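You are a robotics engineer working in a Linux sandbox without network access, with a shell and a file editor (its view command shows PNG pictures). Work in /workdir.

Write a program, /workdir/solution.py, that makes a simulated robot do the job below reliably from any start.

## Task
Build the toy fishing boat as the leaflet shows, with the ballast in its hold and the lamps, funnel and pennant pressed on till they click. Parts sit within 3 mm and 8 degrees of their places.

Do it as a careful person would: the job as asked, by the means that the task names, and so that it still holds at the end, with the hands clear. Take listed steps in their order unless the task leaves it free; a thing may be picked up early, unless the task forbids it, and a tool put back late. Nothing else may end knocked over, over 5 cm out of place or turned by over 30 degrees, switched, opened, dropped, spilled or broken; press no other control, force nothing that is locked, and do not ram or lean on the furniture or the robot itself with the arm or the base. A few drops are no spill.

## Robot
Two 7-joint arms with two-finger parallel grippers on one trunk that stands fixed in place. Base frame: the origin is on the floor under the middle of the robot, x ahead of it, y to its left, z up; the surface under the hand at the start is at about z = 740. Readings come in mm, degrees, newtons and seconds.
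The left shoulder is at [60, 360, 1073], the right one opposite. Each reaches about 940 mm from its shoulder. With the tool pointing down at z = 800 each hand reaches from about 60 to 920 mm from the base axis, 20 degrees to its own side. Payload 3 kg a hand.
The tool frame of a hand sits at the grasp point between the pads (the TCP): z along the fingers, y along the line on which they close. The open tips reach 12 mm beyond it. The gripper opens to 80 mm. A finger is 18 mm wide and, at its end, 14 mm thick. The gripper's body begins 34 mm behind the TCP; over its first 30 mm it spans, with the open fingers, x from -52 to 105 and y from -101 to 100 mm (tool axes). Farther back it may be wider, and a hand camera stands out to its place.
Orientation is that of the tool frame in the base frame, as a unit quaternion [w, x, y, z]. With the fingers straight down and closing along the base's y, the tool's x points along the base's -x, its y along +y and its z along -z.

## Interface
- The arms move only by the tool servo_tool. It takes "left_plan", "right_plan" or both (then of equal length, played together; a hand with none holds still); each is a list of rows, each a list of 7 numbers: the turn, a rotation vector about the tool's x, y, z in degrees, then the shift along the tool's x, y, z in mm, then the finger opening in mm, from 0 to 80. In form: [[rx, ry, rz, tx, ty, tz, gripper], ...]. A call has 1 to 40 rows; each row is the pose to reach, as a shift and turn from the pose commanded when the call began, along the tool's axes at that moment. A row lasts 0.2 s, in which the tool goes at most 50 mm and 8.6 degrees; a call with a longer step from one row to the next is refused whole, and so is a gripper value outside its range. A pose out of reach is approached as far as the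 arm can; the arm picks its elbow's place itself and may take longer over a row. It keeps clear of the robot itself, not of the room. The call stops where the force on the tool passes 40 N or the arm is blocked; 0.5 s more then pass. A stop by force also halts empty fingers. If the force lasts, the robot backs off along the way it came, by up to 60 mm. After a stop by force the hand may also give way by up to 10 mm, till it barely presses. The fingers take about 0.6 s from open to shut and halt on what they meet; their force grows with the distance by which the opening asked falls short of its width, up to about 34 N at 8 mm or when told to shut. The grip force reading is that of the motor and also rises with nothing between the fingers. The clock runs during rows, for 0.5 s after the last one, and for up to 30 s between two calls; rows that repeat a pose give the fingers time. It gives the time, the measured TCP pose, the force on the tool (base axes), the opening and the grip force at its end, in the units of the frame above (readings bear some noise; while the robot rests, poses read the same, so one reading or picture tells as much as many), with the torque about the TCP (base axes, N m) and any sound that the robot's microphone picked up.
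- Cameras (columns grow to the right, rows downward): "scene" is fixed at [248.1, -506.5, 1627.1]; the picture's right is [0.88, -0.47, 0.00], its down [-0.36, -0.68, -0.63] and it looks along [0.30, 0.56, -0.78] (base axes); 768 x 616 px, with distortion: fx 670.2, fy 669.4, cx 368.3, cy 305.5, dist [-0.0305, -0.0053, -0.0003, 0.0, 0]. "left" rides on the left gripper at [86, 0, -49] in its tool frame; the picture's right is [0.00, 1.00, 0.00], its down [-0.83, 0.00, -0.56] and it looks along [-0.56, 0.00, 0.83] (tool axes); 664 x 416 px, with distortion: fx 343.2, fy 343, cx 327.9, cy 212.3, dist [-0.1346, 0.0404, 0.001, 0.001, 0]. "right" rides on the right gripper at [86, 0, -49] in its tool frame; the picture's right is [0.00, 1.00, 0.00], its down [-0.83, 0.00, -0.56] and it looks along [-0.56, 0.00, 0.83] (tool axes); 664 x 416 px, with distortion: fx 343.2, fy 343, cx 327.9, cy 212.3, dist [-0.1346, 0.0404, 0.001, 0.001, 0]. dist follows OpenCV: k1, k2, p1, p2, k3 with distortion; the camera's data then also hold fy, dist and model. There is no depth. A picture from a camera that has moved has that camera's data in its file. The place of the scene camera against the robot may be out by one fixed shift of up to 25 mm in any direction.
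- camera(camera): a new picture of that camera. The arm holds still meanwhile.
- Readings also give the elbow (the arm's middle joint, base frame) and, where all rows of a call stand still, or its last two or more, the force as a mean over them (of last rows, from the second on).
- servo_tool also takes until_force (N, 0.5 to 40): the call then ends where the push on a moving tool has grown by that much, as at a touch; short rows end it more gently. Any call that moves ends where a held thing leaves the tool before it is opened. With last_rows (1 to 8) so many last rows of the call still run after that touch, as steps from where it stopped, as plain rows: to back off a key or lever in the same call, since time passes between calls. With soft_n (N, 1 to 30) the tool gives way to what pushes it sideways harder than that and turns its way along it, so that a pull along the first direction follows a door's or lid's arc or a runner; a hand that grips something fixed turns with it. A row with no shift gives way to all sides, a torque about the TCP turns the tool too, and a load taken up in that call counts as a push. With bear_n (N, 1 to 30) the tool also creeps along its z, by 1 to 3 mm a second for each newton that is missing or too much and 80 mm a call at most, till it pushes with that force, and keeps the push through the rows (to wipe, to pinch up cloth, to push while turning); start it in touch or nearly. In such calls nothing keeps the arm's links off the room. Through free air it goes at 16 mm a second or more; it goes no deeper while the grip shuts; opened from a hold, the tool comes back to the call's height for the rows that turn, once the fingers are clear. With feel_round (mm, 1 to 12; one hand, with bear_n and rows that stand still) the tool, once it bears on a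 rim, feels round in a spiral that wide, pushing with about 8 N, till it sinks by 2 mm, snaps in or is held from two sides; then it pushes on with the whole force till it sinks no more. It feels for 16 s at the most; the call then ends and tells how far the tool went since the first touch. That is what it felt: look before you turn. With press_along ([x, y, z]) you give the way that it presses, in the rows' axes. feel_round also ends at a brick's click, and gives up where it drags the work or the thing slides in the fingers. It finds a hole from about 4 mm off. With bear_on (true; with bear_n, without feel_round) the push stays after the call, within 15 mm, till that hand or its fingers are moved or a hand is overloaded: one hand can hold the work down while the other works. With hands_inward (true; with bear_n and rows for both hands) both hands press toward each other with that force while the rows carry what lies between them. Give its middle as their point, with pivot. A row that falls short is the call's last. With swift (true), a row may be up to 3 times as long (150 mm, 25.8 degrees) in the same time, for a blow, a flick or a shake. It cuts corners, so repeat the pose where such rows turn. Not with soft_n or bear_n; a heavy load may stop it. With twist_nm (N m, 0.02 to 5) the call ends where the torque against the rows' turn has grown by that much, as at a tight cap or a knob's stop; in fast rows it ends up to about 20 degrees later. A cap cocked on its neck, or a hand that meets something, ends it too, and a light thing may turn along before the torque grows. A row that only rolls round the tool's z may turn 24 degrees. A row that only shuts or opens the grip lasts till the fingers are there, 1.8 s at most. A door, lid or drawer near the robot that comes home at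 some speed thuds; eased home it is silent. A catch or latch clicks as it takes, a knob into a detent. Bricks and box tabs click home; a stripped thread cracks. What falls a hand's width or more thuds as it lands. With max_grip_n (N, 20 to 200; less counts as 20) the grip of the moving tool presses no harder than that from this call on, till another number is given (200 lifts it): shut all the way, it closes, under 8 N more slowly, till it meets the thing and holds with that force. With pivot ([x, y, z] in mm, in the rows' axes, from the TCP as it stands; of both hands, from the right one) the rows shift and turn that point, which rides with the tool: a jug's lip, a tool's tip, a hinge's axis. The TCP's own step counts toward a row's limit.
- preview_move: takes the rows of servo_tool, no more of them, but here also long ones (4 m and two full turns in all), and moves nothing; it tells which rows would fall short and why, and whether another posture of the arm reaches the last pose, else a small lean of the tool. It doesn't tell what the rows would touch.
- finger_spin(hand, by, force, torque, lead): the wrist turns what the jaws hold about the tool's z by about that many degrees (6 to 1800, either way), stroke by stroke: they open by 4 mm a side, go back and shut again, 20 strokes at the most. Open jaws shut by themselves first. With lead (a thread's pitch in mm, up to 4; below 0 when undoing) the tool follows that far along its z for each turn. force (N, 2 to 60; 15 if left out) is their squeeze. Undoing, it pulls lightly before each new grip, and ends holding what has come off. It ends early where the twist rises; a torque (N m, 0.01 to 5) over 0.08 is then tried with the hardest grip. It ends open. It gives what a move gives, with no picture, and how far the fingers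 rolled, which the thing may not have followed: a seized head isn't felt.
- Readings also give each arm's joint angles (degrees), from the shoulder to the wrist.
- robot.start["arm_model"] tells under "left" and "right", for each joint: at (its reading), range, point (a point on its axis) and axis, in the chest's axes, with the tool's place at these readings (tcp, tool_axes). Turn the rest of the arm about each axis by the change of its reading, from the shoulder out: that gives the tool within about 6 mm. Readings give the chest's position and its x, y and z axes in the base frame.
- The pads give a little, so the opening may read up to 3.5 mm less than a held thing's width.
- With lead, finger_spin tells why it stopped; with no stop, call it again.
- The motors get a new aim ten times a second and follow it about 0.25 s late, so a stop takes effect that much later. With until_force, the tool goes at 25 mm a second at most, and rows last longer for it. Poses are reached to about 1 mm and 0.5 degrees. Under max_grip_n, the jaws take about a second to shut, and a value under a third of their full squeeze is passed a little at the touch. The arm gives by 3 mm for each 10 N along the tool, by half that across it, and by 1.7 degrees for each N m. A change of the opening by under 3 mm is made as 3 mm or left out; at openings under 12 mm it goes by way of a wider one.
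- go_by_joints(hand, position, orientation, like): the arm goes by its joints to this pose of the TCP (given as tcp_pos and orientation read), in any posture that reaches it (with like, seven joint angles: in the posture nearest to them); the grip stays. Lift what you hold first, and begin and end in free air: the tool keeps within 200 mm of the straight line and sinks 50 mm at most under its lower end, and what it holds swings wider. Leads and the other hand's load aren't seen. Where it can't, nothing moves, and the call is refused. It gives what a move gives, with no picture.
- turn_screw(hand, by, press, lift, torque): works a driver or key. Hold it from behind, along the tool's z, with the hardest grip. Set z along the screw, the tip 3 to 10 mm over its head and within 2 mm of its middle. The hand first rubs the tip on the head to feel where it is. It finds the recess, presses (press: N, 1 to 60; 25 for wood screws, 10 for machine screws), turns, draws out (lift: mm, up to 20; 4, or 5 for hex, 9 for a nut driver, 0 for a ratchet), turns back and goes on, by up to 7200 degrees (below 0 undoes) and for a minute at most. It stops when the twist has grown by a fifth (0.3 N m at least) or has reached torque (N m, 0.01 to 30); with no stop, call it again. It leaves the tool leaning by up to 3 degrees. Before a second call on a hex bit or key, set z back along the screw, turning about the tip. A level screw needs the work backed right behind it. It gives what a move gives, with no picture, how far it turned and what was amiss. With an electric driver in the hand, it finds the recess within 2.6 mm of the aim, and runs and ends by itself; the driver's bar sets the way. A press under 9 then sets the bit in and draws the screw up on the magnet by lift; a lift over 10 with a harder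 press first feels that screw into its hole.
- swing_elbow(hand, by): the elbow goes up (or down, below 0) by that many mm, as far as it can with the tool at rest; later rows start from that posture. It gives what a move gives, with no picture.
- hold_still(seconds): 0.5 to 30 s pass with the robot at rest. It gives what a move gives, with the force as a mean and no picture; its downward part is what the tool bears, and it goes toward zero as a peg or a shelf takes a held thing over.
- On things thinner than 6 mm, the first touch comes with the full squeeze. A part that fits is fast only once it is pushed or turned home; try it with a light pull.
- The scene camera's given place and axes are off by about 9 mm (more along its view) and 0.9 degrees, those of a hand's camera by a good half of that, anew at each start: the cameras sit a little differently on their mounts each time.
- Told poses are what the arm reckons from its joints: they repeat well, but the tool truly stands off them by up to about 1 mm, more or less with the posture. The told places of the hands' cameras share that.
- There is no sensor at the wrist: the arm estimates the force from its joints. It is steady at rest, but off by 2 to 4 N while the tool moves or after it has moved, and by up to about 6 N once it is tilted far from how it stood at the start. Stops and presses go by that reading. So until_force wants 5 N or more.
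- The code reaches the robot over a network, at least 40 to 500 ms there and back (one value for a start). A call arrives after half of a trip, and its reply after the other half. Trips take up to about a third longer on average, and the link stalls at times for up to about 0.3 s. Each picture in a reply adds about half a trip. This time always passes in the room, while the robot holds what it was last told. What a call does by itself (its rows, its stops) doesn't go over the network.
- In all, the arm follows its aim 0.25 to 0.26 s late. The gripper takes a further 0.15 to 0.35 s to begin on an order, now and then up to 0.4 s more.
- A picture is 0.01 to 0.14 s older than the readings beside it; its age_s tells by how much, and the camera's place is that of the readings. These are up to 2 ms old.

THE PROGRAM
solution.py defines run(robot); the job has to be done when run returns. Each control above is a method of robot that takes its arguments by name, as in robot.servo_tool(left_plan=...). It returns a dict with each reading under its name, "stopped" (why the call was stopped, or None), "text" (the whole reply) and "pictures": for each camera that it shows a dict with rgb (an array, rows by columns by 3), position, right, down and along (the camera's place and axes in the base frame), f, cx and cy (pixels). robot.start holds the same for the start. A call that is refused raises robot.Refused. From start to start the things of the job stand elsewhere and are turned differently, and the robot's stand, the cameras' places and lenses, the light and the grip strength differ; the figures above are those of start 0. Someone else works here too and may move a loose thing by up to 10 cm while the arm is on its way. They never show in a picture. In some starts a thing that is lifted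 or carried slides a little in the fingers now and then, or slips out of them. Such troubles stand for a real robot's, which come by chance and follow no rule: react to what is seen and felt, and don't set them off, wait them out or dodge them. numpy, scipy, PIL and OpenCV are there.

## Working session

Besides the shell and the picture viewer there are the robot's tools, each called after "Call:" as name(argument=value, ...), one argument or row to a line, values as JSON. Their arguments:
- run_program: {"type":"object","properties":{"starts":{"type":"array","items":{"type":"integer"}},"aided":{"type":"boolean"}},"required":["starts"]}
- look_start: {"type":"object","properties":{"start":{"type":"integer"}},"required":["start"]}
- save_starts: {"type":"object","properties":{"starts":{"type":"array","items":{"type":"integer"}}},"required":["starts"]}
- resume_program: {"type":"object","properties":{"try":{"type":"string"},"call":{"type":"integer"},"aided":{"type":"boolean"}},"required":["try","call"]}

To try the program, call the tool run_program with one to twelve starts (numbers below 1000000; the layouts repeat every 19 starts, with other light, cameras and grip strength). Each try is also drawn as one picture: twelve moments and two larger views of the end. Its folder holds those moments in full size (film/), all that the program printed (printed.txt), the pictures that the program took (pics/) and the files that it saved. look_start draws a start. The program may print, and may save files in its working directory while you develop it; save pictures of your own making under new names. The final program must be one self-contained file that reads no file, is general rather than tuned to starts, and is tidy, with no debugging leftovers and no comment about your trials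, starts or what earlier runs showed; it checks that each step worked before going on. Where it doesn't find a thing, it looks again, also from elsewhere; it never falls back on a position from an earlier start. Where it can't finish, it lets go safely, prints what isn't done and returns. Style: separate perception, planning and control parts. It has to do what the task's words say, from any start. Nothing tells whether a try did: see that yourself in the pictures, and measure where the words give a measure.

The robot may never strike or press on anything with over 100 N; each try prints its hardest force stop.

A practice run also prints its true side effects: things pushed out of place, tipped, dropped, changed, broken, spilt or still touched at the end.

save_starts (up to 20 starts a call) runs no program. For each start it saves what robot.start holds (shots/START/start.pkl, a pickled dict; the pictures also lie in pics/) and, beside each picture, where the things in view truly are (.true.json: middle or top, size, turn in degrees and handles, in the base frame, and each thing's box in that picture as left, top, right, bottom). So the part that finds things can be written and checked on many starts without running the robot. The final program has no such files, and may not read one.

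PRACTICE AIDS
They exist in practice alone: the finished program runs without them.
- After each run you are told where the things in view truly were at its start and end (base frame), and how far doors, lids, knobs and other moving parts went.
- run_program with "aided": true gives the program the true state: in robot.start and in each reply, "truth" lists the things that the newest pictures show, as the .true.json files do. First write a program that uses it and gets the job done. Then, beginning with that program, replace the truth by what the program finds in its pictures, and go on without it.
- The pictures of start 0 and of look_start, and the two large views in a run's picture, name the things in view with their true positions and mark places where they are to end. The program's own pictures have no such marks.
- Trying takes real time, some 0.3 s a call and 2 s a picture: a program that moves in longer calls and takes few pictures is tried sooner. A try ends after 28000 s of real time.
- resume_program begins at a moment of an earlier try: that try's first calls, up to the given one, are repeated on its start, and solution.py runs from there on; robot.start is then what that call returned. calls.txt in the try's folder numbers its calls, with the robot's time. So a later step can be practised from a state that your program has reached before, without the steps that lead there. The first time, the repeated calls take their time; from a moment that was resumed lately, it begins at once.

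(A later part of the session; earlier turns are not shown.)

```bash
cd /workdir && cat src/2_kit.py; cat dev/wrap.py dev_common.py sm.sh lg.sh ed.py build.sh; ls; ls runs 2>/dev/null | tail -5
```

```text
# ======================================================================================
# The kit, as the leaflet shows it
# ======================================================================================

TABLE_Z = 740.0
DECK_HEIGHT, BLOCK_FLOOR = 57.0, 8.0

# The ranges of hue, saturation and brightness that each colour shows, measured against the table's grey.
PALETTE = {
    'table': ((-180, 180), (-1, 0.05), (-0.9, 0.3)),
    'white': ((-180, 180), (-1, 0.2), (0.28, 9)),
    'black': ((-180, 180), (-1, 0.25), (-9, -0.5)),
    'steel': ((90, 155), (0.03, 0.14), (-1.5, 0.4)),
    'paper': ((-100, -20), (0.04, 0.24), (-0.9, 0.5)),
    'red': ((-24, 10), (0.3, 9), (-9, 9)),
    'orange': ((-52, -15), (0.3, 9), (-9, 9)),
    'yellow': ((-88, -66), (0.3, 9), (-9, 9)),
    'brass': ((-92, -56), (0.25, 9), (-9, 9)),
    'wood': ((-72, -42), (0.25, 1.0), (-0.7, 9)),
    'brown': ((-72, -36), (0.3, 9), (-9, -0.1)),
    'green': ((-162, -120), (0.25, 9), (-9, 9)),
    'teal': ((-190, -158), (0.15, 9), (-9, 9)),
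    'blue': ((95, 150), (0.2, 9), (-9, 9)),
}
COLOURS = tuple(PALETTE)

# The hull's frame lies in the deck: x to the bow, y to port.
DECK_RIM = ((176.5, 0), (158.4, 14.6), (135.2, 27.8), (105.2, 39.8), (70.2, 48.8), (30.2, 53.9), (-19.8, 54.9),
            (-75.5, 53.6), (-129.4, 49.0), (-163.8, 42.6), (-174.9, 36.2))
HOLD_X, MAST_X, POST_X, PIN_X, FORK_X, BOLLARD_X, PEG_Y = 67.0, 124.0, 6.0, -42.0, -100.0, -150.0, 42.0
HOLD_DEPTH, MAST_DEPTH, MAST_SHOULDER, MAST_LENGTH = 28.0, 28.0, 96.0, 122.0


def hull_shape():
    rim = np.array(DECK_RIM + tuple((x, -y) for x, y in DECK_RIM[:0:-1]))
    rings = [np.c_[rim, np.full(len(rim), z)] for z in (-45, -22, -2, 0)]
    hull = Shape(3.0).add(rings, ('black', 'blue', 'wood'), edges=False)
    body = hull.solids.pop()
    around_hold = ((1, 0, 0, HOLD_X - 26), (-1, 0, 0, -HOLD_X - 26), (0, 1, 0, -20), (0, -1, 0, -20))
    hull.solids += [np.r_[body, [plane]] for plane in around_hold]
    hull.outline(rings[-1], UP, wooden=True).hole(rectangle(52, 40, 0, (HOLD_X, 0)))
    hull.spacing = 1.5
    hull.hole(circle(6.5, 0, (MAST_X, 0)))
    hull.add(box(10, 10, 0, 56.5, (POST_X, 0)) + [rectangle(7, 7, 58.5, (POST_X, 0))], 'wood')
    for x, y, radius, bottom, top in ((POST_X, 0, 2.5, 58.5, 68), (PIN_X, 0, 3, 0, 42), (POST_X, PEG_Y, 2.5, 0, 8.5),
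                                      (POST_X, -PEG_Y, 2.5, 0, 8.5), (BOLLARD_X, 0, 7.5, 0, 14.5)):
        hull.add(lathe(((radius, bottom), (radius, top - 1), (radius - 1, top)), (x, y), 16), 'wood')
    for y, dx in product((-26, 26), (-6.5, 6.5)):
        hull.add(box(5, 5, 0, 25.3, (FORK_X + dx, y)), 'white', edges=False)
    return hull


def stand_shape():
    stand = Shape(5.0).add(box(372, 150, -DECK_HEIGHT, -45), 'brown')
    for (x, y), side in product(((-147, 54), (116, 46)), (-1, 1)):
        stand.add(lathe(((6.5, -45), (6.5, -8)), (x, side * y), 8), 'wood')
    return stand


def leaflet_shape():
    """The folded card, from the middle of its front foot, x away from the reader."""
    gable = np.array([(0, 0), (193, 0), (98, 265), (95, 265)], float)
    return Shape(9.0).add([np.c_[gable[:, 0], np.full(4, y), gable[:, 1]] for y in (210, -210)], 'paper')


def page_shape():
    """What the leaflet is told by: its lower front, with bare table before it and at its sides."""
    page, leaning = Shape(6.0), pose(axes=rot('y', -70.3))
    page.add(box(120, 420, -1, 0, (60, 0)), 'paper', leaning).add(box(30, 420, -1, 0, (-15, 0)), 'table', edges=False)
    for side in (-1, 1):
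        page.add(box(120, 40, -1, 0, (60, 230 * side)), 'table', leaning, edges=False)
    page.solids, page.edges = [], page.edges[(page.edges[:, 2] < 110) & (page.edges[:, 12] > 0)]
    return page


def block_shape():
    return Shape().add(box(60, 60, 0, 28), 'wood').hole(circle(7, 28))


def ballast_shape():
    return Shape().add(box(50, 38, 0, 7.8), 'steel').add(box(24, 5.8, 7.8, 20), 'steel')


def hatch_shape():
    hatch = Shape().add(box(50, 38, 0, 7), 'green').add(box(58, 48, 7, 11), 'green')
    return hatch.add(lathe(((6, 11), (6, 22), (5, 23))), 'wood')


def lamp_shape(colour):
    profile = ((6.3, 0), (7, 1), (7, 3.7), (7, 15.2), (5.5, 18.3), (2.7, 19.8))
    return Shape(1.0).add(lathe(profile), ('brass',) * 2 + (colour,) * 3).hole(circle(3, 0), -UP)


def lifebuoy_shape():
    buoy = Shape(1.5)
    a = np.radians(np.arange(17) * 22.5 - 90)
    buoy.add(lathe(np.c_[13 + 5 * np.cos(a), 5 + 5 * np.sin(a)]), 'orange', convex=False, buried=(16,))
    buoy.skin[heading(buoy.skin.T) % 90 > 54, 6] = COLOURS.index('white')
    for yaw in range(0, 360, 30):
        piece = Shape().add(lathe(((4.5, -3), (4.5, 3)), corners=8), 'orange',
                            pose(axes=rot('z', yaw)) @ pose((13, 0, 5), rot('x', 90)), edges=False)
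        buoy.solids += piece.solids
    return buoy


def drum_shape():
    axle = pose((0, 0, 15), rot('x', 90))
    drum = Shape(1.5).add(lathe(((12.5, -18), (12.5, 18))), 'teal', axle)
    for a, b in ((-22, -18), (18, 22)):
        drum.add(lathe(((16.2, a), (16.2, b)), corners=8, phase=0.5), 'wood', axle)
    for a, b in ((-32, -22), (22, 32)):
        drum.add(lathe(((3, a), (3, b)), corners=16), 'brass', axle)
    return drum


def house_shape():
    house = Shape().add(box(90, 52, 0, 24), 'white')
    for z, normal in ((24, UP), (0, -UP)):
        house.hole(rectangle(11.3, 11.3, z, (23, 0)), normal).hole(circle(3.75, z, (-25, 0)), normal)
    for x, side in product((-28.5, -9.5, 9.5, 28.5), (-1, 1)):
        wall = pose((x, 26 * side, 13.5), rot('x', -90 * side))
        house.hole(apply(wall, circle(5, 0)), wall[:3, 2])
    return house


def slab_shape(side, height, colour):
    slab = Shape().add(box(side, side, 0, height), colour)
    return slab.hole(rectangle(11.4, 11.4, height)).hole(rectangle(11.4, 11.4, 0), -UP)


def wheelhouse_shape():
    wheelhouse = slab_shape(42, 26, 'yellow')
    for yaw, along in product(range(0, 360, 90), (-12.5, 0, 12.5)):
        wall = pose(axes=rot('z', yaw)) @ pose((21, along, 17.2), rot('y', 90))
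        wheelhouse.hole(apply(wall, rectangle(9.5, 9.5, 0)), wall[:3, 2])
    return wheelhouse


def funnel_shape():
    profile = ((12, 0), (12, 20.3), (12, 28.4), (12, 37), (11, 38))
    return Shape(1.5).add(lathe(profile), ('black', 'white', 'black', 'black')).hole(circle(3.5, 0), -UP)


def mast_shape():
    mast = Shape(1.5).add(lathe(((5, 0), (6, 1), (6, MAST_SHOULDER))), 'brown')
    return mast.add(lathe(((3, MAST_SHOULDER), (3, MAST_LENGTH - 1), (2.2, MAST_LENGTH))), 'brown')


def tub_shape():
    tub = Shape(1.2).add(lathe(((8, 0), (8, 5))), 'white', buried=(1,)).add(lathe(((12, 5), (11.8, 14))), 'white')
    return tub.hole(circle(3.45, 14)).hole(circle(3.45, 0), -UP)


def pennant_shape():
    pennant = Shape(1.0).add(lathe(((6.8, 0), (7.5, 1), (7.5, 12), (3.6, 15))), 'brass')
    pennant.add(lathe(((3.5, 15), (3.5, 34), (2.7, 35)), corners=16), 'brass').hole(circle(3.3, 0), -UP)
    flag = ((3.5, 16.3), (33.8, 24.8), (3.5, 32.8))
    return pennant.add([[(x, y, z) for x, z in flag] for y in (0.6, -0.6)], 'red')


@dataclass(eq=False)
class Grip:
    """Where the pads may take a part, in its frame."""
    point: tuple
    width: float
    across: tuple = None        # the line on which the fingers close, or
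    around: tuple = (0, 0, 1)   # the axis of a round place, which they may close on from any side
    floor: float = 0.0          # how low the fingertips may go on the upright part


@dataclass(eq=False)
class Part:
    name: str
    shape: Shape
    colour: str                 # the colour to look for it by
    seat: tuple                 # its place on the hull, or on the mast
    lead: float                 # how far above the seat it begins to engage
    turns: int                  # how many turns about its z look alike; 0 if it is round
    grips: tuple
    sides: tuple = ()           # its directions that may point up when it doesn't stand upright
    snaps: bool = False
    on_mast: bool = False
    rests: list = field(init=False)

    def __post_init__(self):
        self.rests = [np.eye(4)] + [self.lying(np.array(up, float)) for up in self.sides]

    def lying(self, up):
        """Its pose on a surface at z = 0, with this direction up."""
        axis = np.cross(up, UP) if abs(unit(up)[2]) < 0.999 else np.array([1.0, 0, 0])
        axes = turn(unit(axis) * angle_between(up, UP))
        return pose(-(self.shape.corners @ axes[2]).min() * UP, axes)

    def settled(self, placed):
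        """How it comes to rest on the table when it is let go in this pose."""
        up = placed[2, :3]
        ups = [rest[2, :3] for rest in self.rests]
        if self.turns == 0:
            ups = [rot('z', heading(up) - heading(other)) @ other for other in ups]
        nearest = placed[:3, :3] @ max(ups, key=lambda other: other @ up)
        axes = turn(unit(np.cross(nearest, UP)) * angle_between(nearest, UP)) @ placed[:3, :3]
        return on_table(self, axes, apply(placed, self.shape.middle)[:2])


def on_table(part, axes, spot):
    """The part's pose with these axes when it touches the table, its middle over the spot."""
    return pose(np.r_[spot - (axes @ part.shape.middle)[:2], TABLE_Z - (part.shape.corners @ axes[2]).min()], axes)


def kit():
    """The loose parts, in the leaflet's order."""
    x, y, z = (1, 0, 0), (0, 1, 0), (0, 0, 1)
    lamp_grips = (Grip((0, 0, 13.5), 14, floor=2), Grip((0, 0, 10), 20, z))

    def lamp(name, colour, seat):
        return Part(name, lamp_shape(colour), colour, seat, 9, 0, lamp_grips, (x,), snaps=True)

    return [
        Part('ballast', ballast_shape(), 'steel', (HOLD_X, 0, -HOLD_DEPTH), HOLD_DEPTH, 2,
             (Grip((0, 0, 17), 5.8, y, floor=8.5), Grip((0, 0, 4), 38, y), Grip((0, 0, 4), 50, x))),
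        lamp('starboard lamp', 'green', (POST_X, -PEG_Y, 0)),
        lamp('port lamp', 'red', (POST_X, PEG_Y, 0)),
        Part('hatch cover', hatch_shape(), 'green', (HOLD_X, 0, -7), 7, 2,
             (Grip((0, 0, 19), 12, floor=11), Grip((0, 0, 9), 48, y), Grip((0, 0, 9), 58, x))),
        Part('net drum', drum_shape(), 'teal', (FORK_X, 0, 2), 11.5, 2,
             (Grip((0, 0, 15), 25, around=y), Grip((0, 0, 15), 64, y), Grip((0, 0, 25), 44, y, floor=18.5))),
        Part('lifebuoy', lifebuoy_shape(), 'orange', (BOLLARD_X, 0, 0), 14.5, 4, (Grip((0, 0, 5), 36),)),
        Part('deck house', house_shape(), 'white', (POST_X - 23, 0, 0), 68, 1,
             tuple(Grip((along, 0, 21), 52, y) for along in (-6, -12, -18, 6, -30, 18, 30))),
        Part('funnel', funnel_shape(), 'white', (PIN_X, 0, 24), 18, 0,
             (Grip((0, 0, 24), 24), Grip((0, 0, 19), 38, z)), (x,), snaps=True),
        Part('wheelhouse', wheelhouse_shape(), 'yellow', (POST_X, 0, 24), 44, 4,
             (Grip((0, 0, 18), 42, x), Grip((0, 0, 18), 42, y))),
        Part('roof', slab_shape(50, 9, 'red'), 'red', (POST_X, 0, 50), 18, 4,
             (Grip((0, 0, 5), 50, x), Grip((0, 0, 5), 50, y))),
        lamp('roof lamp', 'white', (POST_X, 0, 59)),
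        Part('mast', mast_shape(), 'brown', (MAST_X, 0, -MAST_DEPTH), MAST_DEPTH, 0, (Grip((0, 0, 93), 12),)),
        Part('lookout tub', tub_shape(), 'white', (0, 0, MAST_SHOULDER), MAST_LENGTH - MAST_SHOULDER, 0,
             (Grip((0, 0, 10), 24),), on_mast=True),
        Part('pennant', pennant_shape(), 'brass', (0, 0, MAST_SHOULDER + 14), MAST_LENGTH - MAST_SHOULDER - 14, 1,
             (Grip((0, 0, 6), 15), Grip((0, 0, 12), 15)),
             ((-0.14, 0.978, -0.156), (-0.14, -0.978, -0.156)), snaps=True, on_mast=True),
    ]




# ---- development wrapper (not part of the final file) ----
import pickle as _pickle, time as _time, traceback as _tb, builtins as _bi
np.set_printoptions(suppress=True, linewidth=220, precision=2)
_S = dict(clock=0, calls=0, truth={}, pics=[], t0=_time.time())
def _log(*a):
    with open('log.txt', 'a') as f: _bi.print(f"{_S['calls']:4d} {_S['clock']:6.1f}", *a, file=f)
def print(*a):
    _log('PRINT', *a); _bi.print(*a)
def _yt(T): return f"{T[:3,3].round(1)} y{heading(-T[:3,0]):.0f} t{np.degrees(np.arcsin(T[2,0])):.0f}"
_NAMES={'ballast':'ballast weight','lifebuoy':'toy lifebuoy','funnel':'ship funnel','roof':'wheelhouse roof'}
def _err(part, T):
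    t = _S['truth'].get(_NAMES.get(part.name, part.name))
    if not t: return ''
    return f"ERR {apply(T, part.shape.middle) - t['centre']} tilt {t['tilt']}/{angle_between(T[:3,2],UP):.0f} yaw {t['yaw']}/{heading(T[:3,0]):.0f}"
class _Robot:
    def __init__(s, r): s.r = r; s.start = r.start; s.Refused = r.Refused
    def __getattr__(s, name):
        def call(**kw):
            try: o = getattr(s.r, name)(**kw)
            except s.r.Refused as e:
                _log('REFUSED', name, e); raise
            _S['calls'] += 1; _S['clock'] = o.get('clock', _S['clock'])
            if name == 'camera':
                _S['truth'] = {t['name']: t for t in o.get('truth') or []}
            else:
                side = kw.get('hand') or ('left' if 'left_plan' in kw else 'right')
                extra = [l[:110] for l in o['text'].split('\n') if not l.startswith(('left_', 'right_', 'chest', 'clock')) and 'joints allow' not in l]
                _log('  ', name[:5], side[0], len(kw.get(side + '_plan', ())), kw.get('until_force', 'feel' if 'feel_round' in kw else ''), o[side + '_tcp_pos'], 'F', o[side + '_force'], 'w', o[side + '_width'], 'q', np.round(o[side + '_joint angles']).astype(int), 'el', int(o[side + '_elbow'][1]), *extra)
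            return o
        return call
def _hook(owner, name, after):
    f = owner[name] if isinstance(owner, dict) else getattr(owner, name)
    def g(*a, **k):
        t = _time.time(); r = f(*a, **k); m = after(r, *a, **k)
        if m is not None: _log(name, m, f'({_time.time() - t:.1f}s)')
        return r
    owner.__setitem__(name, g) if isinstance(owner, dict) else setattr(owner, name, g)
_G = globals()
_hook(Planner, 'next_move', lambda m, s, p: f"== {p.name} " + (f"{m.side} cost {m.cost:.1f} w{m.grip.width} {_yt(m.pick)} > {_yt(m.put)} final {m.final}" if m else 'NONE'))
_hook(Planner, 'route', lambda r, s, side, a, q, b, *x, **k: f"{side} to {_yt(b)} " + (f"rows {len(r)} top {max(t[2,3] for t in r):.0f}" if r else 'NONE'))
_hook(Scene, 'recognise', lambda r, s, p, v: f"{p.name} {r} {s.loose[p][:3,3]} {_err(p, s.loose[p])}")
_hook(Scene, 'find', lambda r, s, p, v, *a: f"{p.name} {r} " + (f"{s.loose[p][:3,3]} up {s.loose[p][2,2]:.1f}" if r else ''))
_hook(Scene, 'find_fallen', lambda r, s, p, v, *a: f"{p.name} {r} " + (f"{s.loose[p][:3,3]} up {s.loose[p][2,:3]} {_err(p, s.loose[p])}" if r else ''))
_hook(Scene, 'calibrate', lambda r, s, v: f"{r} {s.hull[:3,3]} {heading(s.hull[:3,0]):.2f} " + str([c.error for c in dict.fromkeys(x.camera for x in v)]))
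_hook(Scene, 'track_boat', lambda r, s, v: f"{r} {s.hull[:3,3]} {heading(s.hull[:3,0]):.2f} ")
_hook(Scene, 'track_mast', lambda r, s, v: f"{r} {twist_of(s.fitted[s.mast])} {_err(s.mast, s.hull @ s.fitted[s.mast])}")
_hook(Scene, 'confirm', lambda r, s, p, T, v: f"{p.name} {r} {_S.get('fit', '')} {_err(p, T)}")
_hook(_G, 'fit', lambda r, sh, T, *a, **k: _S.update(fit=f"e{r[1]:.2f} off {twist_of(inv(T) @ r[0])}"))
_hook(_G, 'find_in_hand', lambda r, p, h, v: f"{p.name} e{r.edges:.2f} c{r.colours:.2f} change {r.pose[:3,3] - h[:3,3]} {turn_of(r.pose @ inv(h))} {_err(p, v.tool @ r.pose)}")
_hook(_G, 'settle', lambda r, sh, g, v, b, c=None, reach=5, lean=0: f"e{r.edges:.2f} c{r.colours:.2f}" if reach == 2 else None)
_hook(Builder, 'insert', lambda r, s, arm, move, off: f"{move.part.name} {r} {(arm.tool @ move.hold)[:3, 3] - move.goal[:3, 3]}")
def _looked(v, arm):
    b = _S.get('builder'); sc = b.scene
    _S['pics'].append(dict(call=_S['calls'], side=arm.side, width=arm.width, error=arm.camera.error.copy(), cast=arm.camera.cast, truth=_S['truth'],
        hull=sc.fixed.get(HULL), block=sc.fixed.get(BLOCK), leaflet=sc.fixed.get(LEAFLET), loose={p.name: T for p, T in sc.loose.items()}, fitted={p.name: T for p, T in sc.fitted.items()}))
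    return arm.side[0]
_hook(Arm, 'look', _looked)
_hook(Builder, '__init__', lambda r, s, robot: _S.update(builder=s))
_run = run
def run(robot):
    try: _run(_Robot(robot))
    except Exception:
        print(_tb.format_exc()[-1500:])
    finally:
        _pickle.dump(_S['pics'], open('pics.pkl', 'wb')); print(f"calls {_S['calls']} pictures {len(_S['pics'])} clock {_S['clock']} real {_time.time() - _S['t0']:.0f}")
import os
os.environ['OMP_NUM_THREADS']=os.environ['OPENBLAS_NUM_THREADS']='1'
import sys,pickle,time,json
import numpy as np, cv2
np.set_printoptions(suppress=True,linewidth=220,precision=2)
import glob
def load(n=9):
    src=''.join(open(f).read() for f in sorted(glob.glob('/workdir/src/[0-9]_*.py'))[:n])
    import os; open(f'/workdir/dev/boat{os.getpid()}.tmp','w').write(src); os.replace(f'/workdir/dev/boat{os.getpid()}.tmp','/workdir/dev/boat.py'); sys.dont_write_bytecode=True; sys.path.insert(0,'/workdir/dev'); import boat; return boat
NAMES={'ballast':'ballast weight','lifebuoy':'toy lifebuoy','funnel':'ship funnel','roof':'wheelhouse roof'}
def true_pose(B,part,t):
    c=np.array(t['centre']); 
    if t['tilt']<45: T=B.pose(c,B.rot('z',t['yaw']))
    elif part.name=='pennant':
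        R=part.rests[1][:3,:3]; R=B.rot('z',t['yaw']-B.heading(R[:,0]))@R; T=B.pose(c,R)
    else:
        R=part.rests[1][:3,:3]; R=B.rot('z',t['yaw']-B.heading(R[:,2]))@R; T=B.pose(c,R)
    return T@B.pose(-part.shape.middle)

def views_of(B,S,start,cams=None):
    if cams is None:
        cal=pickle.load(open('/workdir/dev/cal.pkl','rb'))[start]
        cams={'left':B.Camera(cal[1]),'right':B.Camera(cal[2])}
    return [B.View(s['pic'],cams[s['side']],s['o'][s['side']+'_width']) for s in S],cams
def overlay(B,v,items,scale=2,crop=None,pad=15,gam=1.0):
    U=[]
    for shape,T in items:
        e,_=shape.visible_edges(B.apply(np.linalg.inv(T),v.eye)); uv,ok=v.pixels(B.apply(T,e[:,:3]),[]); U.append(uv[ok])
    uv=np.concatenate(U)
    if crop is None and len(uv): crop=(int(max(0,uv[:,0].min()-pad)),int(max(0,uv[:,1].min()-pad)),int(min(664,uv[:,0].max()+pad)),int(min(416,uv[:,1].max()+pad)))
    if crop is None or crop=='all': crop=(0,0,664,416)
    im=(255*(v.rgb[crop[1]:crop[3],crop[0]:crop[2],::-1]/255)**gam).astype(np.uint8)
    im=cv2.resize(im,None,fx=scale,fy=scale,interpolation=cv2.INTER_CUBIC if scale>1 else cv2.INTER_AREA)
    for p in (uv-crop[:2]+.5)*scale-.5: cv2.circle(im,(int(p[0]*16),int(p[1]*16)),12,(255,0,255),-1,cv2.LINE_AA,4)
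    return im

class Run:
    def __init__(s,B,name):
        s.B=B; s.dir=glob.glob(f'/workdir/runs/{name}*')[0]; s.P={p['call']:p for p in pickle.load(open(s.dir+'/pics.pkl','rb'))}; s.K={p.name:p for p in B.kit()}
        s.cams={}; F=[f[:-4] for f in sorted(glob.glob(s.dir+'/pics/*.png'),key=lambda f:int(f.split('/')[-1].split('_')[0])) if '/000_' not in f]; s.F=dict(zip(s.P,F[-len(s.P):]))
        for p in s.P.values(): s.cams[p['side']]=B.Camera(p['error'],p['cast'])
    def view(s,n):
        p=s.P[n]; j=json.load(open(s.F[n]+'.json')); j['rgb']=cv2.imread(s.F[n]+'.png')[...,::-1].copy()
        return s.B.View(j,s.cams[p['side']],p['width']+.6)
    def scene(s,n):
        B=s.B; p=s.P[n]; sc=B.Scene(); sc.fixed={k:p[m] for k,m in((B.HULL,'hull'),(B.BLOCK,'block'),(B.LEAFLET,'leaflet')) if p[m] is not None}
        sc.loose={s.K[k]:T for k,T in p['loose'].items()}; sc.fitted={s.K[k]:T for k,T in p['fitted'].items()}; return sc
#!/bin/bash
# short summary of a run
f=$(ls -d /workdir/runs/$1*/log.txt | head -1)
grep -E "PRINT|REFUSED| insert | confirm |feel |next_move|swing|go_by|find_fallen|snap" $f | python3 -c "
import sys,re
o=''
for l in sys.stdin:
    w=l.split()
    if 'next_move' in l:
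        m=re.search(r'== (.*) (left|right) cost ([\d.]+).*final (\w+)',l)
        o+='\n'+w[0]+' '+(m[1]+' '+m[2][0]+m[3]+(' ' if m[4]=='True' else ' move') if m else l[12:].strip())
    elif ' insert ' in l: o+=' in'+('+' if 'True' in l else '-')+re.sub(' +',' ',l[l.index('['):l.index(']')+1])
    elif ' confirm ' in l: o+=' '+('ok ' if 'True' in l else 'NOT ')+re.search(r'e\d\.\d+',l)[0]
    elif ' feel ' in l: o+=' FR'+('' if 'it sank' in l else '('+l.split(' el ')[1][4:70].strip()+')')+(' SNAP' if 'snap' in l else '')
    elif 'snap' in l: o+=' snap'+w[5]
    elif 'swing' in l and 'REF' not in l: o+=' sw'
    elif 'go_by' in l and 'REF' not in l: o+=' gj'
    else: o+='\n   '+re.sub(' +',' ',l.strip())[:150]
print(re.sub(r'\n\d+ ([\w ]+ [lr][\d.]+ move)',r' | \1',o))
"
#!/bin/bash
# lg.sh RUN [from] [to] [pattern to drop]
f=$(ls -d /workdir/runs/$1*/log.txt | head -1)
awk -v a=${2:-0} -v b=${3:-99999} '$1>=a && $1<=b' $f | grep -v -E "${4:-look [lr]|settle}" | sed -e 's/the force on the tool changed.*/FORCE/' -e 's/ ([0-9.]*s)$//' -e 's/  */ /g' | cut -c1-${W:-170}
def sub(f,a,b,n=1):
    import glob
    f=glob.glob(f'/workdir/src/{f}_*.py')[0] if isinstance(f,int) else f
    s=open(f).read(); assert s.count(a)>=1,(f,a); assert n==0 or s.count(a)==n,(f,a,s.count(a)); open(f,'w').write(s.replace(a,b))
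def between(f,a,b,new):
    import glob
    f=glob.glob(f'/workdir/src/{f}_*.py')[0] if isinstance(f,int) else f
    s=open(f).read(); assert s.count(a)==1,(f,a,s.count(a)); i=s.index(a); j=s.index(b,i+1) if b else len(s); open(f,'w').write(s[:i]+new+s[j:])
#!/bin/bash
cd /workdir
cat src/[0-9]_*.py > solution.py
[ "$1" = final ] || cat dev/wrap.py >> solution.py
[ -n "$2" ] && cat $2 >> solution.py
python3 -c "import ast;ast.parse(open('/workdir/solution.py').read())" && wc -l solution.py
build.sh
data
dev
dev_common.py
ed.py
exp1.py
exp2.py
exp3.py
exp4.py
fit0.py
geo0.py
hull0.py
hull1.py
lg.sh
lib0.py
lib1.py
mont.py
mos.py
parts0.py
pics
run_survey.py
runs
shots
sm.sh
solution.py
src
start0
t1.py
t10.py
t2.py
t3.py
t4.py
t5.py
t6.py
t7.py
t8.py
t9.py
v
019_start2
020_start2
021_start2
022_start2
023_start0
```

```bash
cd /workdir && cat src/1_geometry.py; cat t5.py t7.py t8.py; ./sm.sh 023
```

```text
"""Builds the toy fishing boat from its leaflet with two arms and their hand cameras.

The file has five parts: geometry, the kit's shapes, perception, planning and control.
Lengths are in mm, angles in degrees, forces in N; a pose is a 4 x 4 matrix.
"""
from dataclasses import dataclass, field, replace
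from functools import cached_property
from heapq import heappop, heappush
from itertools import count, islice, product

import cv2
import numpy as np
from numpy.linalg import inv, norm
from scipy.spatial import cKDTree
from scipy.spatial.transform import Rotation

# ======================================================================================
# Geometry
# ======================================================================================

UP = np.array([0.0, 0.0, 1.0])
DOWN = np.diag([-1.0, 1.0, -1.0])


def rot(axis, angle):
    """The rotation by an angle about 'x', 'y' or 'z'."""
    i, j = {'x': (1, 2), 'y': (2, 0), 'z': (0, 1)}[axis]
    c, s = np.cos(np.radians(angle)), np.sin(np.radians(angle))
    matrix = np.eye(3)
    matrix[i, i], matrix[i, j], matrix[j, i], matrix[j, j] = c, -s, s, c
    return matrix


def turn(vector):
    return Rotation.from_rotvec(vector, degrees=True).as_matrix()


def turn_of(matrix):
    return Rotation.from_matrix(matrix[..., :3, :3]).as_rotvec(degrees=True)


def pose(place=(0, 0, 0), axes=None):
    matrix = np.eye(4)
    matrix[:3, 3] = place
    if axes is not None:
        matrix[:3, :3] = axes
    return matrix


def twist(vector):
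    """The pose made of a shift and a rotation vector."""
    return pose(vector[:3], turn(vector[3:]))


def twist_of(matrix):
    return np.r_[matrix[:3, 3], turn_of(matrix)]


def raised(frame, height):
    return pose(height * UP) @ frame


def apply(frame, points):
    return np.asarray(points, float) @ frame[:3, :3].T + frame[:3, 3]


def unit(vectors):
    return vectors / np.maximum(norm(vectors, axis=-1, keepdims=True), 1e-9)


def heading(vector):
    return np.degrees(np.arctan2(vector[1], vector[0]))


def angle_between(a, b):
    return np.degrees(np.arccos(np.clip(unit(a) @ unit(b), -1, 1)))


def wrap(angle):
    return (angle + 180) % 360 - 180


def aim(yaw, tilt=0.0, roll=0.0):
    """Tool axes: fingers down, turned by yaw, the camera's side lifted by tilt."""
    return rot('z', yaw) @ rot('y', tilt) @ rot('x', roll) @ DOWN


def circle(radius, z, middle=(0, 0), corners=24, phase=0.0):
    a = (np.arange(corners) + phase) * 2 * np.pi / corners
    return np.c_[middle[0] + radius * np.cos(a), middle[1] + radius * np.sin(a), np.full(corners, z)]


def rectangle(length, width, z, middle=(0, 0)):
    return np.array([[middle[0] + i * length / 2, middle[1] + j * width / 2, z]
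                     for i, j in ((1, -1), (1, 1), (-1, 1), (-1, -1))])


def box(length, width, bottom, top, middle=(0, 0)):
    return [rectangle(length, width, z, middle) for z in (bottom, top)]


def lathe(profile, middle=(0, 0), corners=24, phase=0.0):
    return [circle(radius, z, middle, corners, phase) for radius, z in profile]


def hidden(solids, eye, points, skin=0.1):
    """Which points lie behind one of the convex solids (rows of planes), seen from the eye."""
    result = np.zeros(len(points), bool)
    for planes in solids:
        start = planes[:, :3] @ eye - planes[:, 3] + skin
        end = points @ planes[:, :3].T - planes[:, 3] + skin
        near = np.flatnonzero(~((start > 0) & (end > 0)).any(1) & ~result)
        end = end[near]
        cut = start / np.where(start == end, 1e-9, start - end)
        enters = np.where((start > 0) & (end <= 0), cut, 0).max(1, initial=0)
        leaves = np.where((start <= 0) & (end > 0), cut, 1).min(1, initial=1)
        result[near] = enters < leaves
    return result


def moved_solids(frame, solids):
    result = []
    for planes in solids:
        normals = planes[:, :3] @ frame[:3, :3].T
        result.append(np.c_[normals, planes[:, 3] + normals @ frame[:3, 3]])
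    return result


class Shape:
    """A thing in its own frame: convex solids, edge samples and coloured surface samples."""

    def __init__(self, spacing=2.0):
        self.spacing = spacing
        self.solids, self.corners = [], np.zeros((0, 3))
        self.edges = np.zeros((0, 14))   # point, piece of edge, both normals, is sharp, is wood's rim
        self.skin = np.zeros((0, 7))     # point, normal, colour

    def _edge(self, a, b, normal_a, normal_b, sharp, wooden=False):
        pieces = max(1, round(norm(b - a) / self.spacing))
        points = a + (b - a) * ((np.arange(pieces) + 0.5) / pieces)[:, None]
        rest = np.r_[(b - a) / pieces, normal_a, normal_b, sharp, wooden]
        return np.c_[points, np.tile(rest, (pieces, 1))]

    def _cover(self, faces):
        """Spreads samples evenly over faces, each given as (corners, normal, colour)."""
        fans = [(np.array([c[0], c[i], c[i + 1]]), np.r_[normal, COLOURS.index(colour)])
                for c, normal, colour in faces for i in range(1, len(c) - 1)]
        triangles, data = np.array([f[0] for f in fans]), np.array([f[1] for f in fans])
        sides = triangles[:, 1:] - triangles[:, :1]
        area = np.cumsum(norm(np.cross(sides[:, 0], sides[:, 1]), axis=1) / 2)
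        k = np.arange(int(area[-1] / self.spacing ** 2)) + 0.5
        which = np.searchsorted(area, k * self.spacing ** 2)
        share = (k[:, None] * [0.7548776662, 0.5698402910]) % 1
        share = np.where(share.sum(1, keepdims=True) > 1, 1 - share, share)
        points = triangles[which, 0] + (sides[which] * share[:, :, None]).sum(1)
        self.skin = np.r_[self.skin, np.c_[points, data[which]]]

    def add(self, rings, colours, frame=None, edges=True, convex=True, buried=()):
        """Adds the solid through a stack of rings, with one colour or one for each band."""
        rings = apply(np.eye(4) if frame is None else frame, rings)
        bands, sides = len(rings) - 1, rings.shape[1]
        colours = [colours] * bands if isinstance(colours, str) else colours
        ahead = np.roll(rings, -1, 1)
        normals = unit(np.cross(ahead[1:] - rings[:-1], rings[1:] - ahead[:-1]))
        up = unit(np.cross(rings[0], ahead[0]).sum(0))
        faces = [([rings[k, i], ahead[k, i], ahead[k + 1, i], rings[k + 1, i]], normals[k, i], colours[k])
                 for k in range(bands) for i in range(sides)]
        if convex:
            faces += [(rings[0], -up, colours[0]), (rings[-1], up, colours[-1])]
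            planes = np.array([np.r_[normal, normal @ corners[0]] for corners, normal, _ in faces])
            self.solids.append(planes[np.unique(planes.round(3), axis=0, return_index=True)[1]])
        self._cover(faces)
        self.corners = np.r_[self.corners, rings.reshape(-1, 3)]
        found = [self.edges]
        for k, i in product(range(bands + 1), range(sides)) if edges else ():
            below = normals[k - 1, i] if k or not convex else -up
            above = normals[k % bands, i] if k < bands or not convex else up
            painted = 0 < k < bands and colours[k - 1] != colours[k]
            if k not in buried:
                found.append(self._edge(rings[k, i], ahead[k, i], below, above, painted or below @ above < 0.5))
            if k < bands:
                left, right = normals[k, i - 1], normals[k, i]
                found.append(self._edge(rings[k, i], rings[k + 1, i], left, right, left @ right < 0.5))
        self.edges = np.vstack(found)
        return self

    def outline(self, ring, normal, wooden=False):
        normal = np.array(normal, float)
        self.edges = np.vstack([self.edges] + [self._edge(a, b, normal, normal, True, wooden)
                                               for a, b in zip(ring, np.roll(ring, -1, 0))])
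        return self

    def hole(self, ring, normal=UP):
        """Cuts a convex opening into a flat face."""
        offsets = self.skin[:, None, :3] - ring
        sides = np.cross(np.roll(ring, -1, 0) - ring, offsets) @ normal
        inside = ((sides > 0).all(1) | (sides < 0).all(1)) & (abs(offsets[:, 0] @ normal) < 0.2)
        self.skin = self.skin[~inside]
        return self.outline(ring, normal)

    def join(self, other, placed):
        """Takes over the solids and edges of another shape in this pose."""
        vectors = other.edges[:, 3:12].reshape(-1, 3, 3) @ placed[:3, :3].T
        edges = np.c_[apply(placed, other.edges[:, :3]), vectors.reshape(-1, 9), other.edges[:, 12:]]
        self.solids, self.edges = self.solids + moved_solids(placed, other.solids), np.r_[self.edges, edges]
        return self

    def visible_edges(self, eye):
        """The edge samples that show from the eye, and which of them bound the thing's image."""
        sight = unit(eye - self.edges[:, :3])
        a, b = (sight * self.edges[:, 6:9]).sum(1), (sight * self.edges[:, 9:12]).sum(1)
        index = np.flatnonzero(np.where(self.edges[:, 12] > 0, np.maximum(a, b) > 0.1, a * b < 0))
        index = index[~hidden(self.solids, eye, self.edges[index, :3])]
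        return self.edges[index], (a * b < 0)[index]

    def visible_skin(self, eye, most=400):
        """Surface samples that face the eye, and how squarely they do."""
        skin = self.skin[::1 + len(self.skin) // (3 * most)]
        facing = (unit(eye - skin[:, :3]) * skin[:, 3:6]).sum(1)
        index = np.flatnonzero(facing > 0.15)
        index = index[~hidden(self.solids, eye, skin[index, :3])]
        return skin[index], facing[index]

    @cached_property
    def middle(self):
        return (self.corners.min(0) + self.corners.max(0)) / 2

    @cached_property
    def cloud(self):
        return np.r_[self.skin[:, :3], self.corners, self.edges[self.edges[:, 12] > 0, :3]]


from dev_common import *
B=load(); K=B.kit(); cal=pickle.load(open('dev/cal.pkl','rb')); P=pickle.load(open('dev/poses.pkl','rb'))
area=((280,1000),(-600,650)); inv=np.linalg.inv
order=['deck house','roof','hatch cover','wheelhouse','net drum','ballast','lifebuoy','mast','lookout tub','funnel','pennant','port lamp','starboard lamp','roof lamp']
for st in map(int,sys.argv[1:]):
    S=[s for s in pickle.load(open(f'data/s{st}.pkl','rb')) if s['tag']=='survey']; t0=time.time()
    V,cams=views_of(B,S,st,{'left':B.Camera(),'right':B.Camera()}); t=P[st]['truth']
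    H=B.search(B.HULL,'wood',[B.pose((0,0,797))],1,V,area,[]); print(st,'hull',round(H.merit,2),B.twist_of(inv(cal[st][0])@H.pose)[[0,1,5]],end='')
    cams['left'].error,cams['right'].error=cal[st][1:]; H=cal[st][0]
    bl=B.moved_solids(H,B.HULL.solids[:4]+B.STAND.solids[:1])
    L=B.pose(np.r_[t['leaflet']['centre'][:2],740],B.rot('z',t['leaflet']['yaw']+90))@B.pose((-96.5,0,0))
    s=B.find_leaflet(V); print('  leaflet',round(s.merit,2),B.apply(s.pose,B.LEAFLET.middle)-B.apply(L,B.LEAFLET.middle),B.turn_of(inv(L)@s.pose)[2].round(1),end='')
    bl+=B.moved_solids(L,B.LEAFLET.solids)
    s=B.search(B.BLOCK,'wood',[B.pose((0,0,740))],4,V,area,bl); out=[f"block {s.merit:.2f} {np.linalg.norm(s.pose[:2,3]-t['mast block']['centre'][:2]):.1f}"]; bl+=B.moved_solids(s.pose,B.BLOCK.solids)
    for n in order:
        p=[p for p in K if p.name==n][0]
        s=B.search(p.shape,p.colour,[B.raised(r,740+8*(n=='mast')) for r in p.rests],p.turns,V,area,bl); T=P[st][n]
        e=np.linalg.norm(B.apply(s.pose,p.shape.middle)-B.apply(T,p.shape.middle)); a=B.angle_between(s.pose[:3,2],T[:3,2])
        if p.turns: a=max(a,abs(B.wrap(B.turn_of(inv(T)@s.pose)[2]*p.turns))/p.turns)
        out+=[f"{n} {s.merit:.2f} BAD {e:.1f} {a:.0f}"]*int(e>4 or a>8 or s.merit<0.6); bl+=B.moved_solids(s.pose,p.shape.solids)
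    print('  ',', '.join(out),round(time.time()-t0,1))
from dev_common import *
B=load(); K=B.kit(); cal=pickle.load(open('dev/cal.pkl','rb')); P=pickle.load(open('dev/poses.pkl','rb'))
def yt(T):
    return f"y{B.heading(-T[:3,0]):.0f} t{np.degrees(np.arcsin(T[2,0])):.0f}"
for st in map(int,sys.argv[1:]):
    s0=pickle.load(open(f'shots/{st}/start.pkl','rb')); chest=B.pose(s0['chest position'],np.array(s0['chest axes']).T)
    kin={s:B.Kinematics(s0['arm_model'][s],chest) for s in B.SIDES}; t=P[st]['truth']
    sc=B.Scene(); sc.fixed[B.HULL]=cal[st][0]
    sc.fixed[B.LEAFLET]=B.pose(np.r_[t['leaflet']['centre'][:2],740],B.rot('z',t['leaflet']['yaw']+90))@B.pose((-96.5,0,0))
    sc.fixed[B.BLOCK]=B.pose(np.r_[t['mast block']['centre'][:2],740],B.rot('z',t['mast block']['yaw']))
    for p in K: sc.loose[p]=P[st][p.name]
    S=[s for s in pickle.load(open(f'data/s{st}.pkl','rb')) if s['tag']=='survey']; V,cams=views_of(B,S,st); sc.clutter=B.find_clutter(V,sc.blockers())
    pl=B.Planner(kin,sc); print('start',st,len(sc.clutter))
    for p in K:
        out=[]; t0=time.time()
        for k in range(4):
            m=pl.next_move(p)
            if m is None: out.append('NONE '+str(sc.loose[p][:3,3].round())); break
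            out.append(f"{m.side[0]} {m.cost:.1f} w{m.grip.width:.0f} [{yt(m.pick)} > {yt(m.put)}{'' if m.final else m.goal[:2,3].round()}]")
            if m.final: break
            sc.loose[p]=p.settled(m.goal)
        del sc.loose[p]; sc.fitted[p]=np.linalg.inv(sc.hull)@sc.seat(p)
        print('  ',p.name[:9].ljust(9),' '.join(out),f'{time.time()-t0:.1f}s')
from dev_common import *
from dataclasses import replace
B=load(); K=B.kit(); cal=pickle.load(open('dev/cal.pkl','rb')); P=pickle.load(open('dev/poses.pkl','rb'))
def yt(T): return f"y{B.heading(-T[:3,0]):.0f} t{np.degrees(np.arcsin(T[2,0])):.0f}"
def setup(st,name):
    s0=pickle.load(open(f'shots/{st}/start.pkl','rb')); chest=B.pose(s0['chest position'],np.array(s0['chest axes']).T)
    kin={s:B.Kinematics(s0['arm_model'][s],chest) for s in B.SIDES}; t=P[st]['truth']
    sc=B.Scene(); sc.fixed[B.HULL]=cal[st][0]
    sc.fixed[B.LEAFLET]=B.pose(np.r_[t['leaflet']['centre'][:2],740],B.rot('z',t['leaflet']['yaw']+90))@B.pose((-96.5,0,0))
    sc.fixed[B.BLOCK]=B.pose(np.r_[t['mast block']['centre'][:2],740],B.rot('z',t['mast block']['yaw']))
    for p in K: sc.loose[p]=P[st][p.name]
    for p in K:
        if p.name==name: break
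        del sc.loose[p]; sc.fitted[p]=np.linalg.inv(sc.hull)@sc.seat(p)
    pl=B.Planner(kin,sc); pl.rooms={s:pl.surroundings(s,p.shape) for s in B.SIDES}
    return pl,sc,p
def why(pl,m):
    room=pl.rooms[m.side]; ap=m.approach; q,s=pl.kinematics[m.side].solve(np.array([ap[0],ap[-1]])); w=m.grip.width
    own=B.Surroundings(np.c_[B.apply(m.start,m.part.shape.cloud),np.zeros(len(m.part.shape.cloud))])
    return f"{m.side[0]} g{m.grip.point} {yt(ap[0])} z{ap[0][2,3]:.1f} s{s.round(1)} arm{room.for_balls(pl.kinematics[m.side].balls(q))-8:.0f} hand{np.min([room.for_hand(a,w,w+8) for a in ap],0).round(0)} own{min(own.for_hand(t,w+3,w+8).min() for t in ap[:3]):.1f} hold {m.hold[:3,2].round(2)}"
if __name__=='__main__':
    pl,sc,p=setup(0,'pennant'); placed=sc.loose[p]; print(placed, sc.seat(p))
    for m,t in B.picks(p,placed,(-33,-24,46,51)):
        if m.side=='right' and m.grip.point[2] in (9,12): print(why(pl,m))
    print(list((m.cost,yt(m.pick),yt(m.put)) for m in B.islice(pl.erections(p,placed,pl.rooms),3)))
    up=B.pose((450,-200,740),B.rot('z',0))
    print(list((m.cost,yt(m.pick),yt(m.put)) for m in B.islice(pl.fittings(p,up,pl.rooms),3)))
 sw
33 ballast r3.8  FR(the right tool went since the first touch: [0.0, 0.6, -0.9]) in+[ 0.17 1.2 -1.28] NOT e0.47
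   51 152.4 PRINT ballast: it is not seen on its seat ok e0.63 | starboard lamp r11.3 move
69 starboard lamp r2.7  in+[-0.31 0.16 0.94] snap18 | port lamp r9.1 move
98 port lamp r2.7  in+[ 0.54 -0.17 1.69] snap18
113 hatch cover l0.4  sw FR in+[-0.39 -1.54 -0.62] ok e0.74
   150 354.1 find_fallen net drum True [700.59 324.49 740.02] up [-0. -0. 1.] ERR [ 0.59 -0.51 0.02] tilt 0/0 yaw 121.0/121 (7.0s)
150 net drum l1.3  in+[ 0.3 -0.63 -0.36] ok e0.77
168 lifebuoy l0.0  in+[-0.03 -0.13 0.07] ok e0.86 | deck house l10.7 move
194 deck house l5.4  in+[ 0.33 0.29 -1.23] ok e1.00 | funnel l8.8 move | funnel l5.3 move
234 funnel l1.3  in+[ 0.02 -0.19 1.26] snap18
251 wheelhouse l0.8  in+[ 0.13 -0.83 -1.33] ok e0.70
267 roof r0.0  in+[-0.4 1.19 -1.29] ok e0.87 | roof lamp l5.5 move sw
301 roof lamp r1.0  FR in+[-0.2 -2.45 2.76] snap18
321 mast r0.0 
325 mast r0.0  sw in+[ 0.71 -0.27 -1.3 ] ok e0.73
343 lookout tub l0.4  in-[ 1.64 -1. 25.44] in-[ 0.64 -0.86 16.96] in-[ 1.48 -1.08 25.3 ] in-[ 1.79 -0.34 25.62] in-[-0.22 0.59 19.34] in+[-0.41 -0.72 -1.39] ok e0.64 | pennant r11.2 move
   378 857.0 PRINT pennant: there is no free way sw sw
   387 873.2 find_fallen pennant True [ 565.99 -289.44 748.86] up [-0.06 0.95 -0.3 ] ERR [ 1.46 -0.79 -2.14] tilt 99/107 yaw 109.0/110 (14.7s) | pennant r14.7 move | pennant r10.3 move sw
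412 pennant r1.5 
414 pennant r1.4  in+[0.66 0.78 2.58] snap18
   430 980.3 PRINT The boat is built.
   430 980.3 PRINT calls 430 pictures 117 clock 980.3 real 754
```

```bash
cd /workdir && ls runs/023_start0 | head -20; ./lg.sh 023 412 430
```

```text
calls.txt
film
film.png
log.txt
pics
pics.pkl
printed.txt
solution.py
 412 943.6 servo r 7 [538.7, -271.7, 791.1] F [-1.3, 0.5, -1.8] w 28.8 q [ 24 47 -19 96 17 91 -3] el -267
 412 943.6 next_move == pennant right cost 1.5 w15 [ 487.6 -272. 755.1] y52 t12 > [610.9 -24.5 893.9] y60 t12 final True
 412 943.6 route right to [ 501.1 -254.8 857.8] y52 t12 rows 17 top 858
 413 948.4 servo r 18 [500.4, -254.0, 858.4] F [0.8, -0.1, -0.9] w 28.8 q [ 32 11 -17 140 -6 40 -31] el -306
 414 948.4 find pennant True [ 490.86 -275.17 740.09] up 1.0
 414 948.4 recognise pennant True [ 490.86 -275.17 740.09] ERR [ 0.34 -0.1 0.59] tilt 0/0 yaw -116.0/-115
 414 948.4 next_move == pennant right cost 1.4 w15 [ 490.9 -275.2 755.2] y35 t12 > [610.9 -24.5 893.9] y60 t12 final True
 414 948.4 route right to [ 508.7 -262.6 857.9] y35 t12 rows 4 top 858
 415 950.8 servo r 5 [507.6, -262.5, 858.7] F [-0.9, 0.8, -1.8] w 28.8 q [ 31 12 -18 138 0 42 -21] el -307
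 416 950.8 find pennant False 
 416 950.8 recognise pennant True [ 490.91 -275.23 740.14] ERR [ 0.29 -0.12 0.64] tilt 0/0 yaw -116.0/-115
 417 952.5 servo r 4 [496.2, -270.8, 789.8] F [-0.6, 0.2, 0.4] w 28.8 q [ 32 22 -18 139 4 32 -24] el -280
 418 952.5 recognise pennant True [ 490.93 -275.25 740.06] ERR [ 0.19 -0.08 0.56] tilt 0/0 yaw -116.0/-116
 419 956.2 servo r 15 7.0 [490.3, -274.9, 755.7] F [-0.1, 0.8, 1.2] w 28.8 q [ 30 26 -16 139 6 27 -25] el -272
 420 957.5 servo r 2 [490.3, -274.9, 755.7] F [-0.1, 0.8, 1.3] w 13.7 q [ 30 26 -16 139 6 27 -25] el -272
 421 959.1 servo r 5 [489.9, -274.4, 775.7] F [-1.4, 0.4, -1.7] w 13.7 q [ 31 23 -17 140 5 29 -24] el -278
 421 959.1 route right to [611.3 -24.4 928.1] y60 t12 rows 16 top 928
 422 963.2 servo r 17 [610.5, -24.7, 928.7] F [-2.5, 0.1, -1.0] w 13.7 q [ 39 32 -8 94 -1 66 -27] el -220
 423 963.2 find_in_hand pennant e0.84 c0.85 change [0.09 0.24 0.1 ] [ 0.08 -0.13 -0.06] ERR [ 0.31 -0.44 -0.47] tilt 0/0 yaw -90.0/-90
 423 963.2 track_boat True [610.11 98.63 796.96] -89.71 
 423 963.2 track_mast True [124.01 -0. -28. 0.35 0.33 -0. ] ERR [ 0.36 -0.73 -0.05] tilt 0/0 yaw -86.0/-90
 424 964.6 servo r 3 [608.8, -26.4, 911.3] F [-0.2, 0.8, -1.0] w 13.7 q [ 41 32 -10 95 -1 63 -28] el -214
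 425 964.6 find_in_hand pennant e0.83 c0.84 change [0.11 0.24 0.1 ] [ 0.05 -0.1 -0.01] ERR [ 0.37 -0.18 0.29] tilt 0/0 yaw -89.0/-90
 425 964.6 track_boat True [610.03 98.36 797.02] -89.68 
 425 964.6 track_mast True [123.96 -0.06 -28. 0.2 -0.27 0. ] ERR [ 0.46 -0.31 0.02] tilt 0/0 yaw -86.0/-90
 426 968.5 servo r 17 7.0 [610.4, -23.7, 897.1] F [-1.2, 0.3, 1.3] w 13.7 q [ 41 34 -9 95 -1 62 -28] el -211 stopped in row 15 (right hand): FORCE
 426 968.5 insert pennant True [0.66 0.78 2.58]
 427 971.8 servo r 22 18 [611.2, -23.1, 893.7] F [-1.0, 0.8, 2.8] w 13.4 q [ 40 34 -9 95 -1 61 -28] el -211 heard: snap stopped in row 13 (right hand): FORCE
 428 973.1 servo r 2 [610.2, -23.6, 893.0] F [-1.1, 0.7, -0.8] w 27.6 q [ 40 35 -9 94 -1 62 -27] el -209
 429 975.1 servo r 7 [616.0, -13.7, 946.5] F [0.4, 0.7, -0.6] w 27.6 q [ 41 32 -9 90 -1 69 -27] el -214
 429 975.1 route right to [ 370. -420. 1100.] y-0 t0 rows 22 top 1100
 430 980.3 servo r 23 [366.7, -418.1, 1099.6] F [-0.3, 1.3, -1.7] w 27.6 q [ 16 -49 -22 154 -17 74 6] el -442
 430 980.3 PRINT The boat is built.
 430 980.3 PRINT calls 430 pictures 117 clock 980.3 real 754
```

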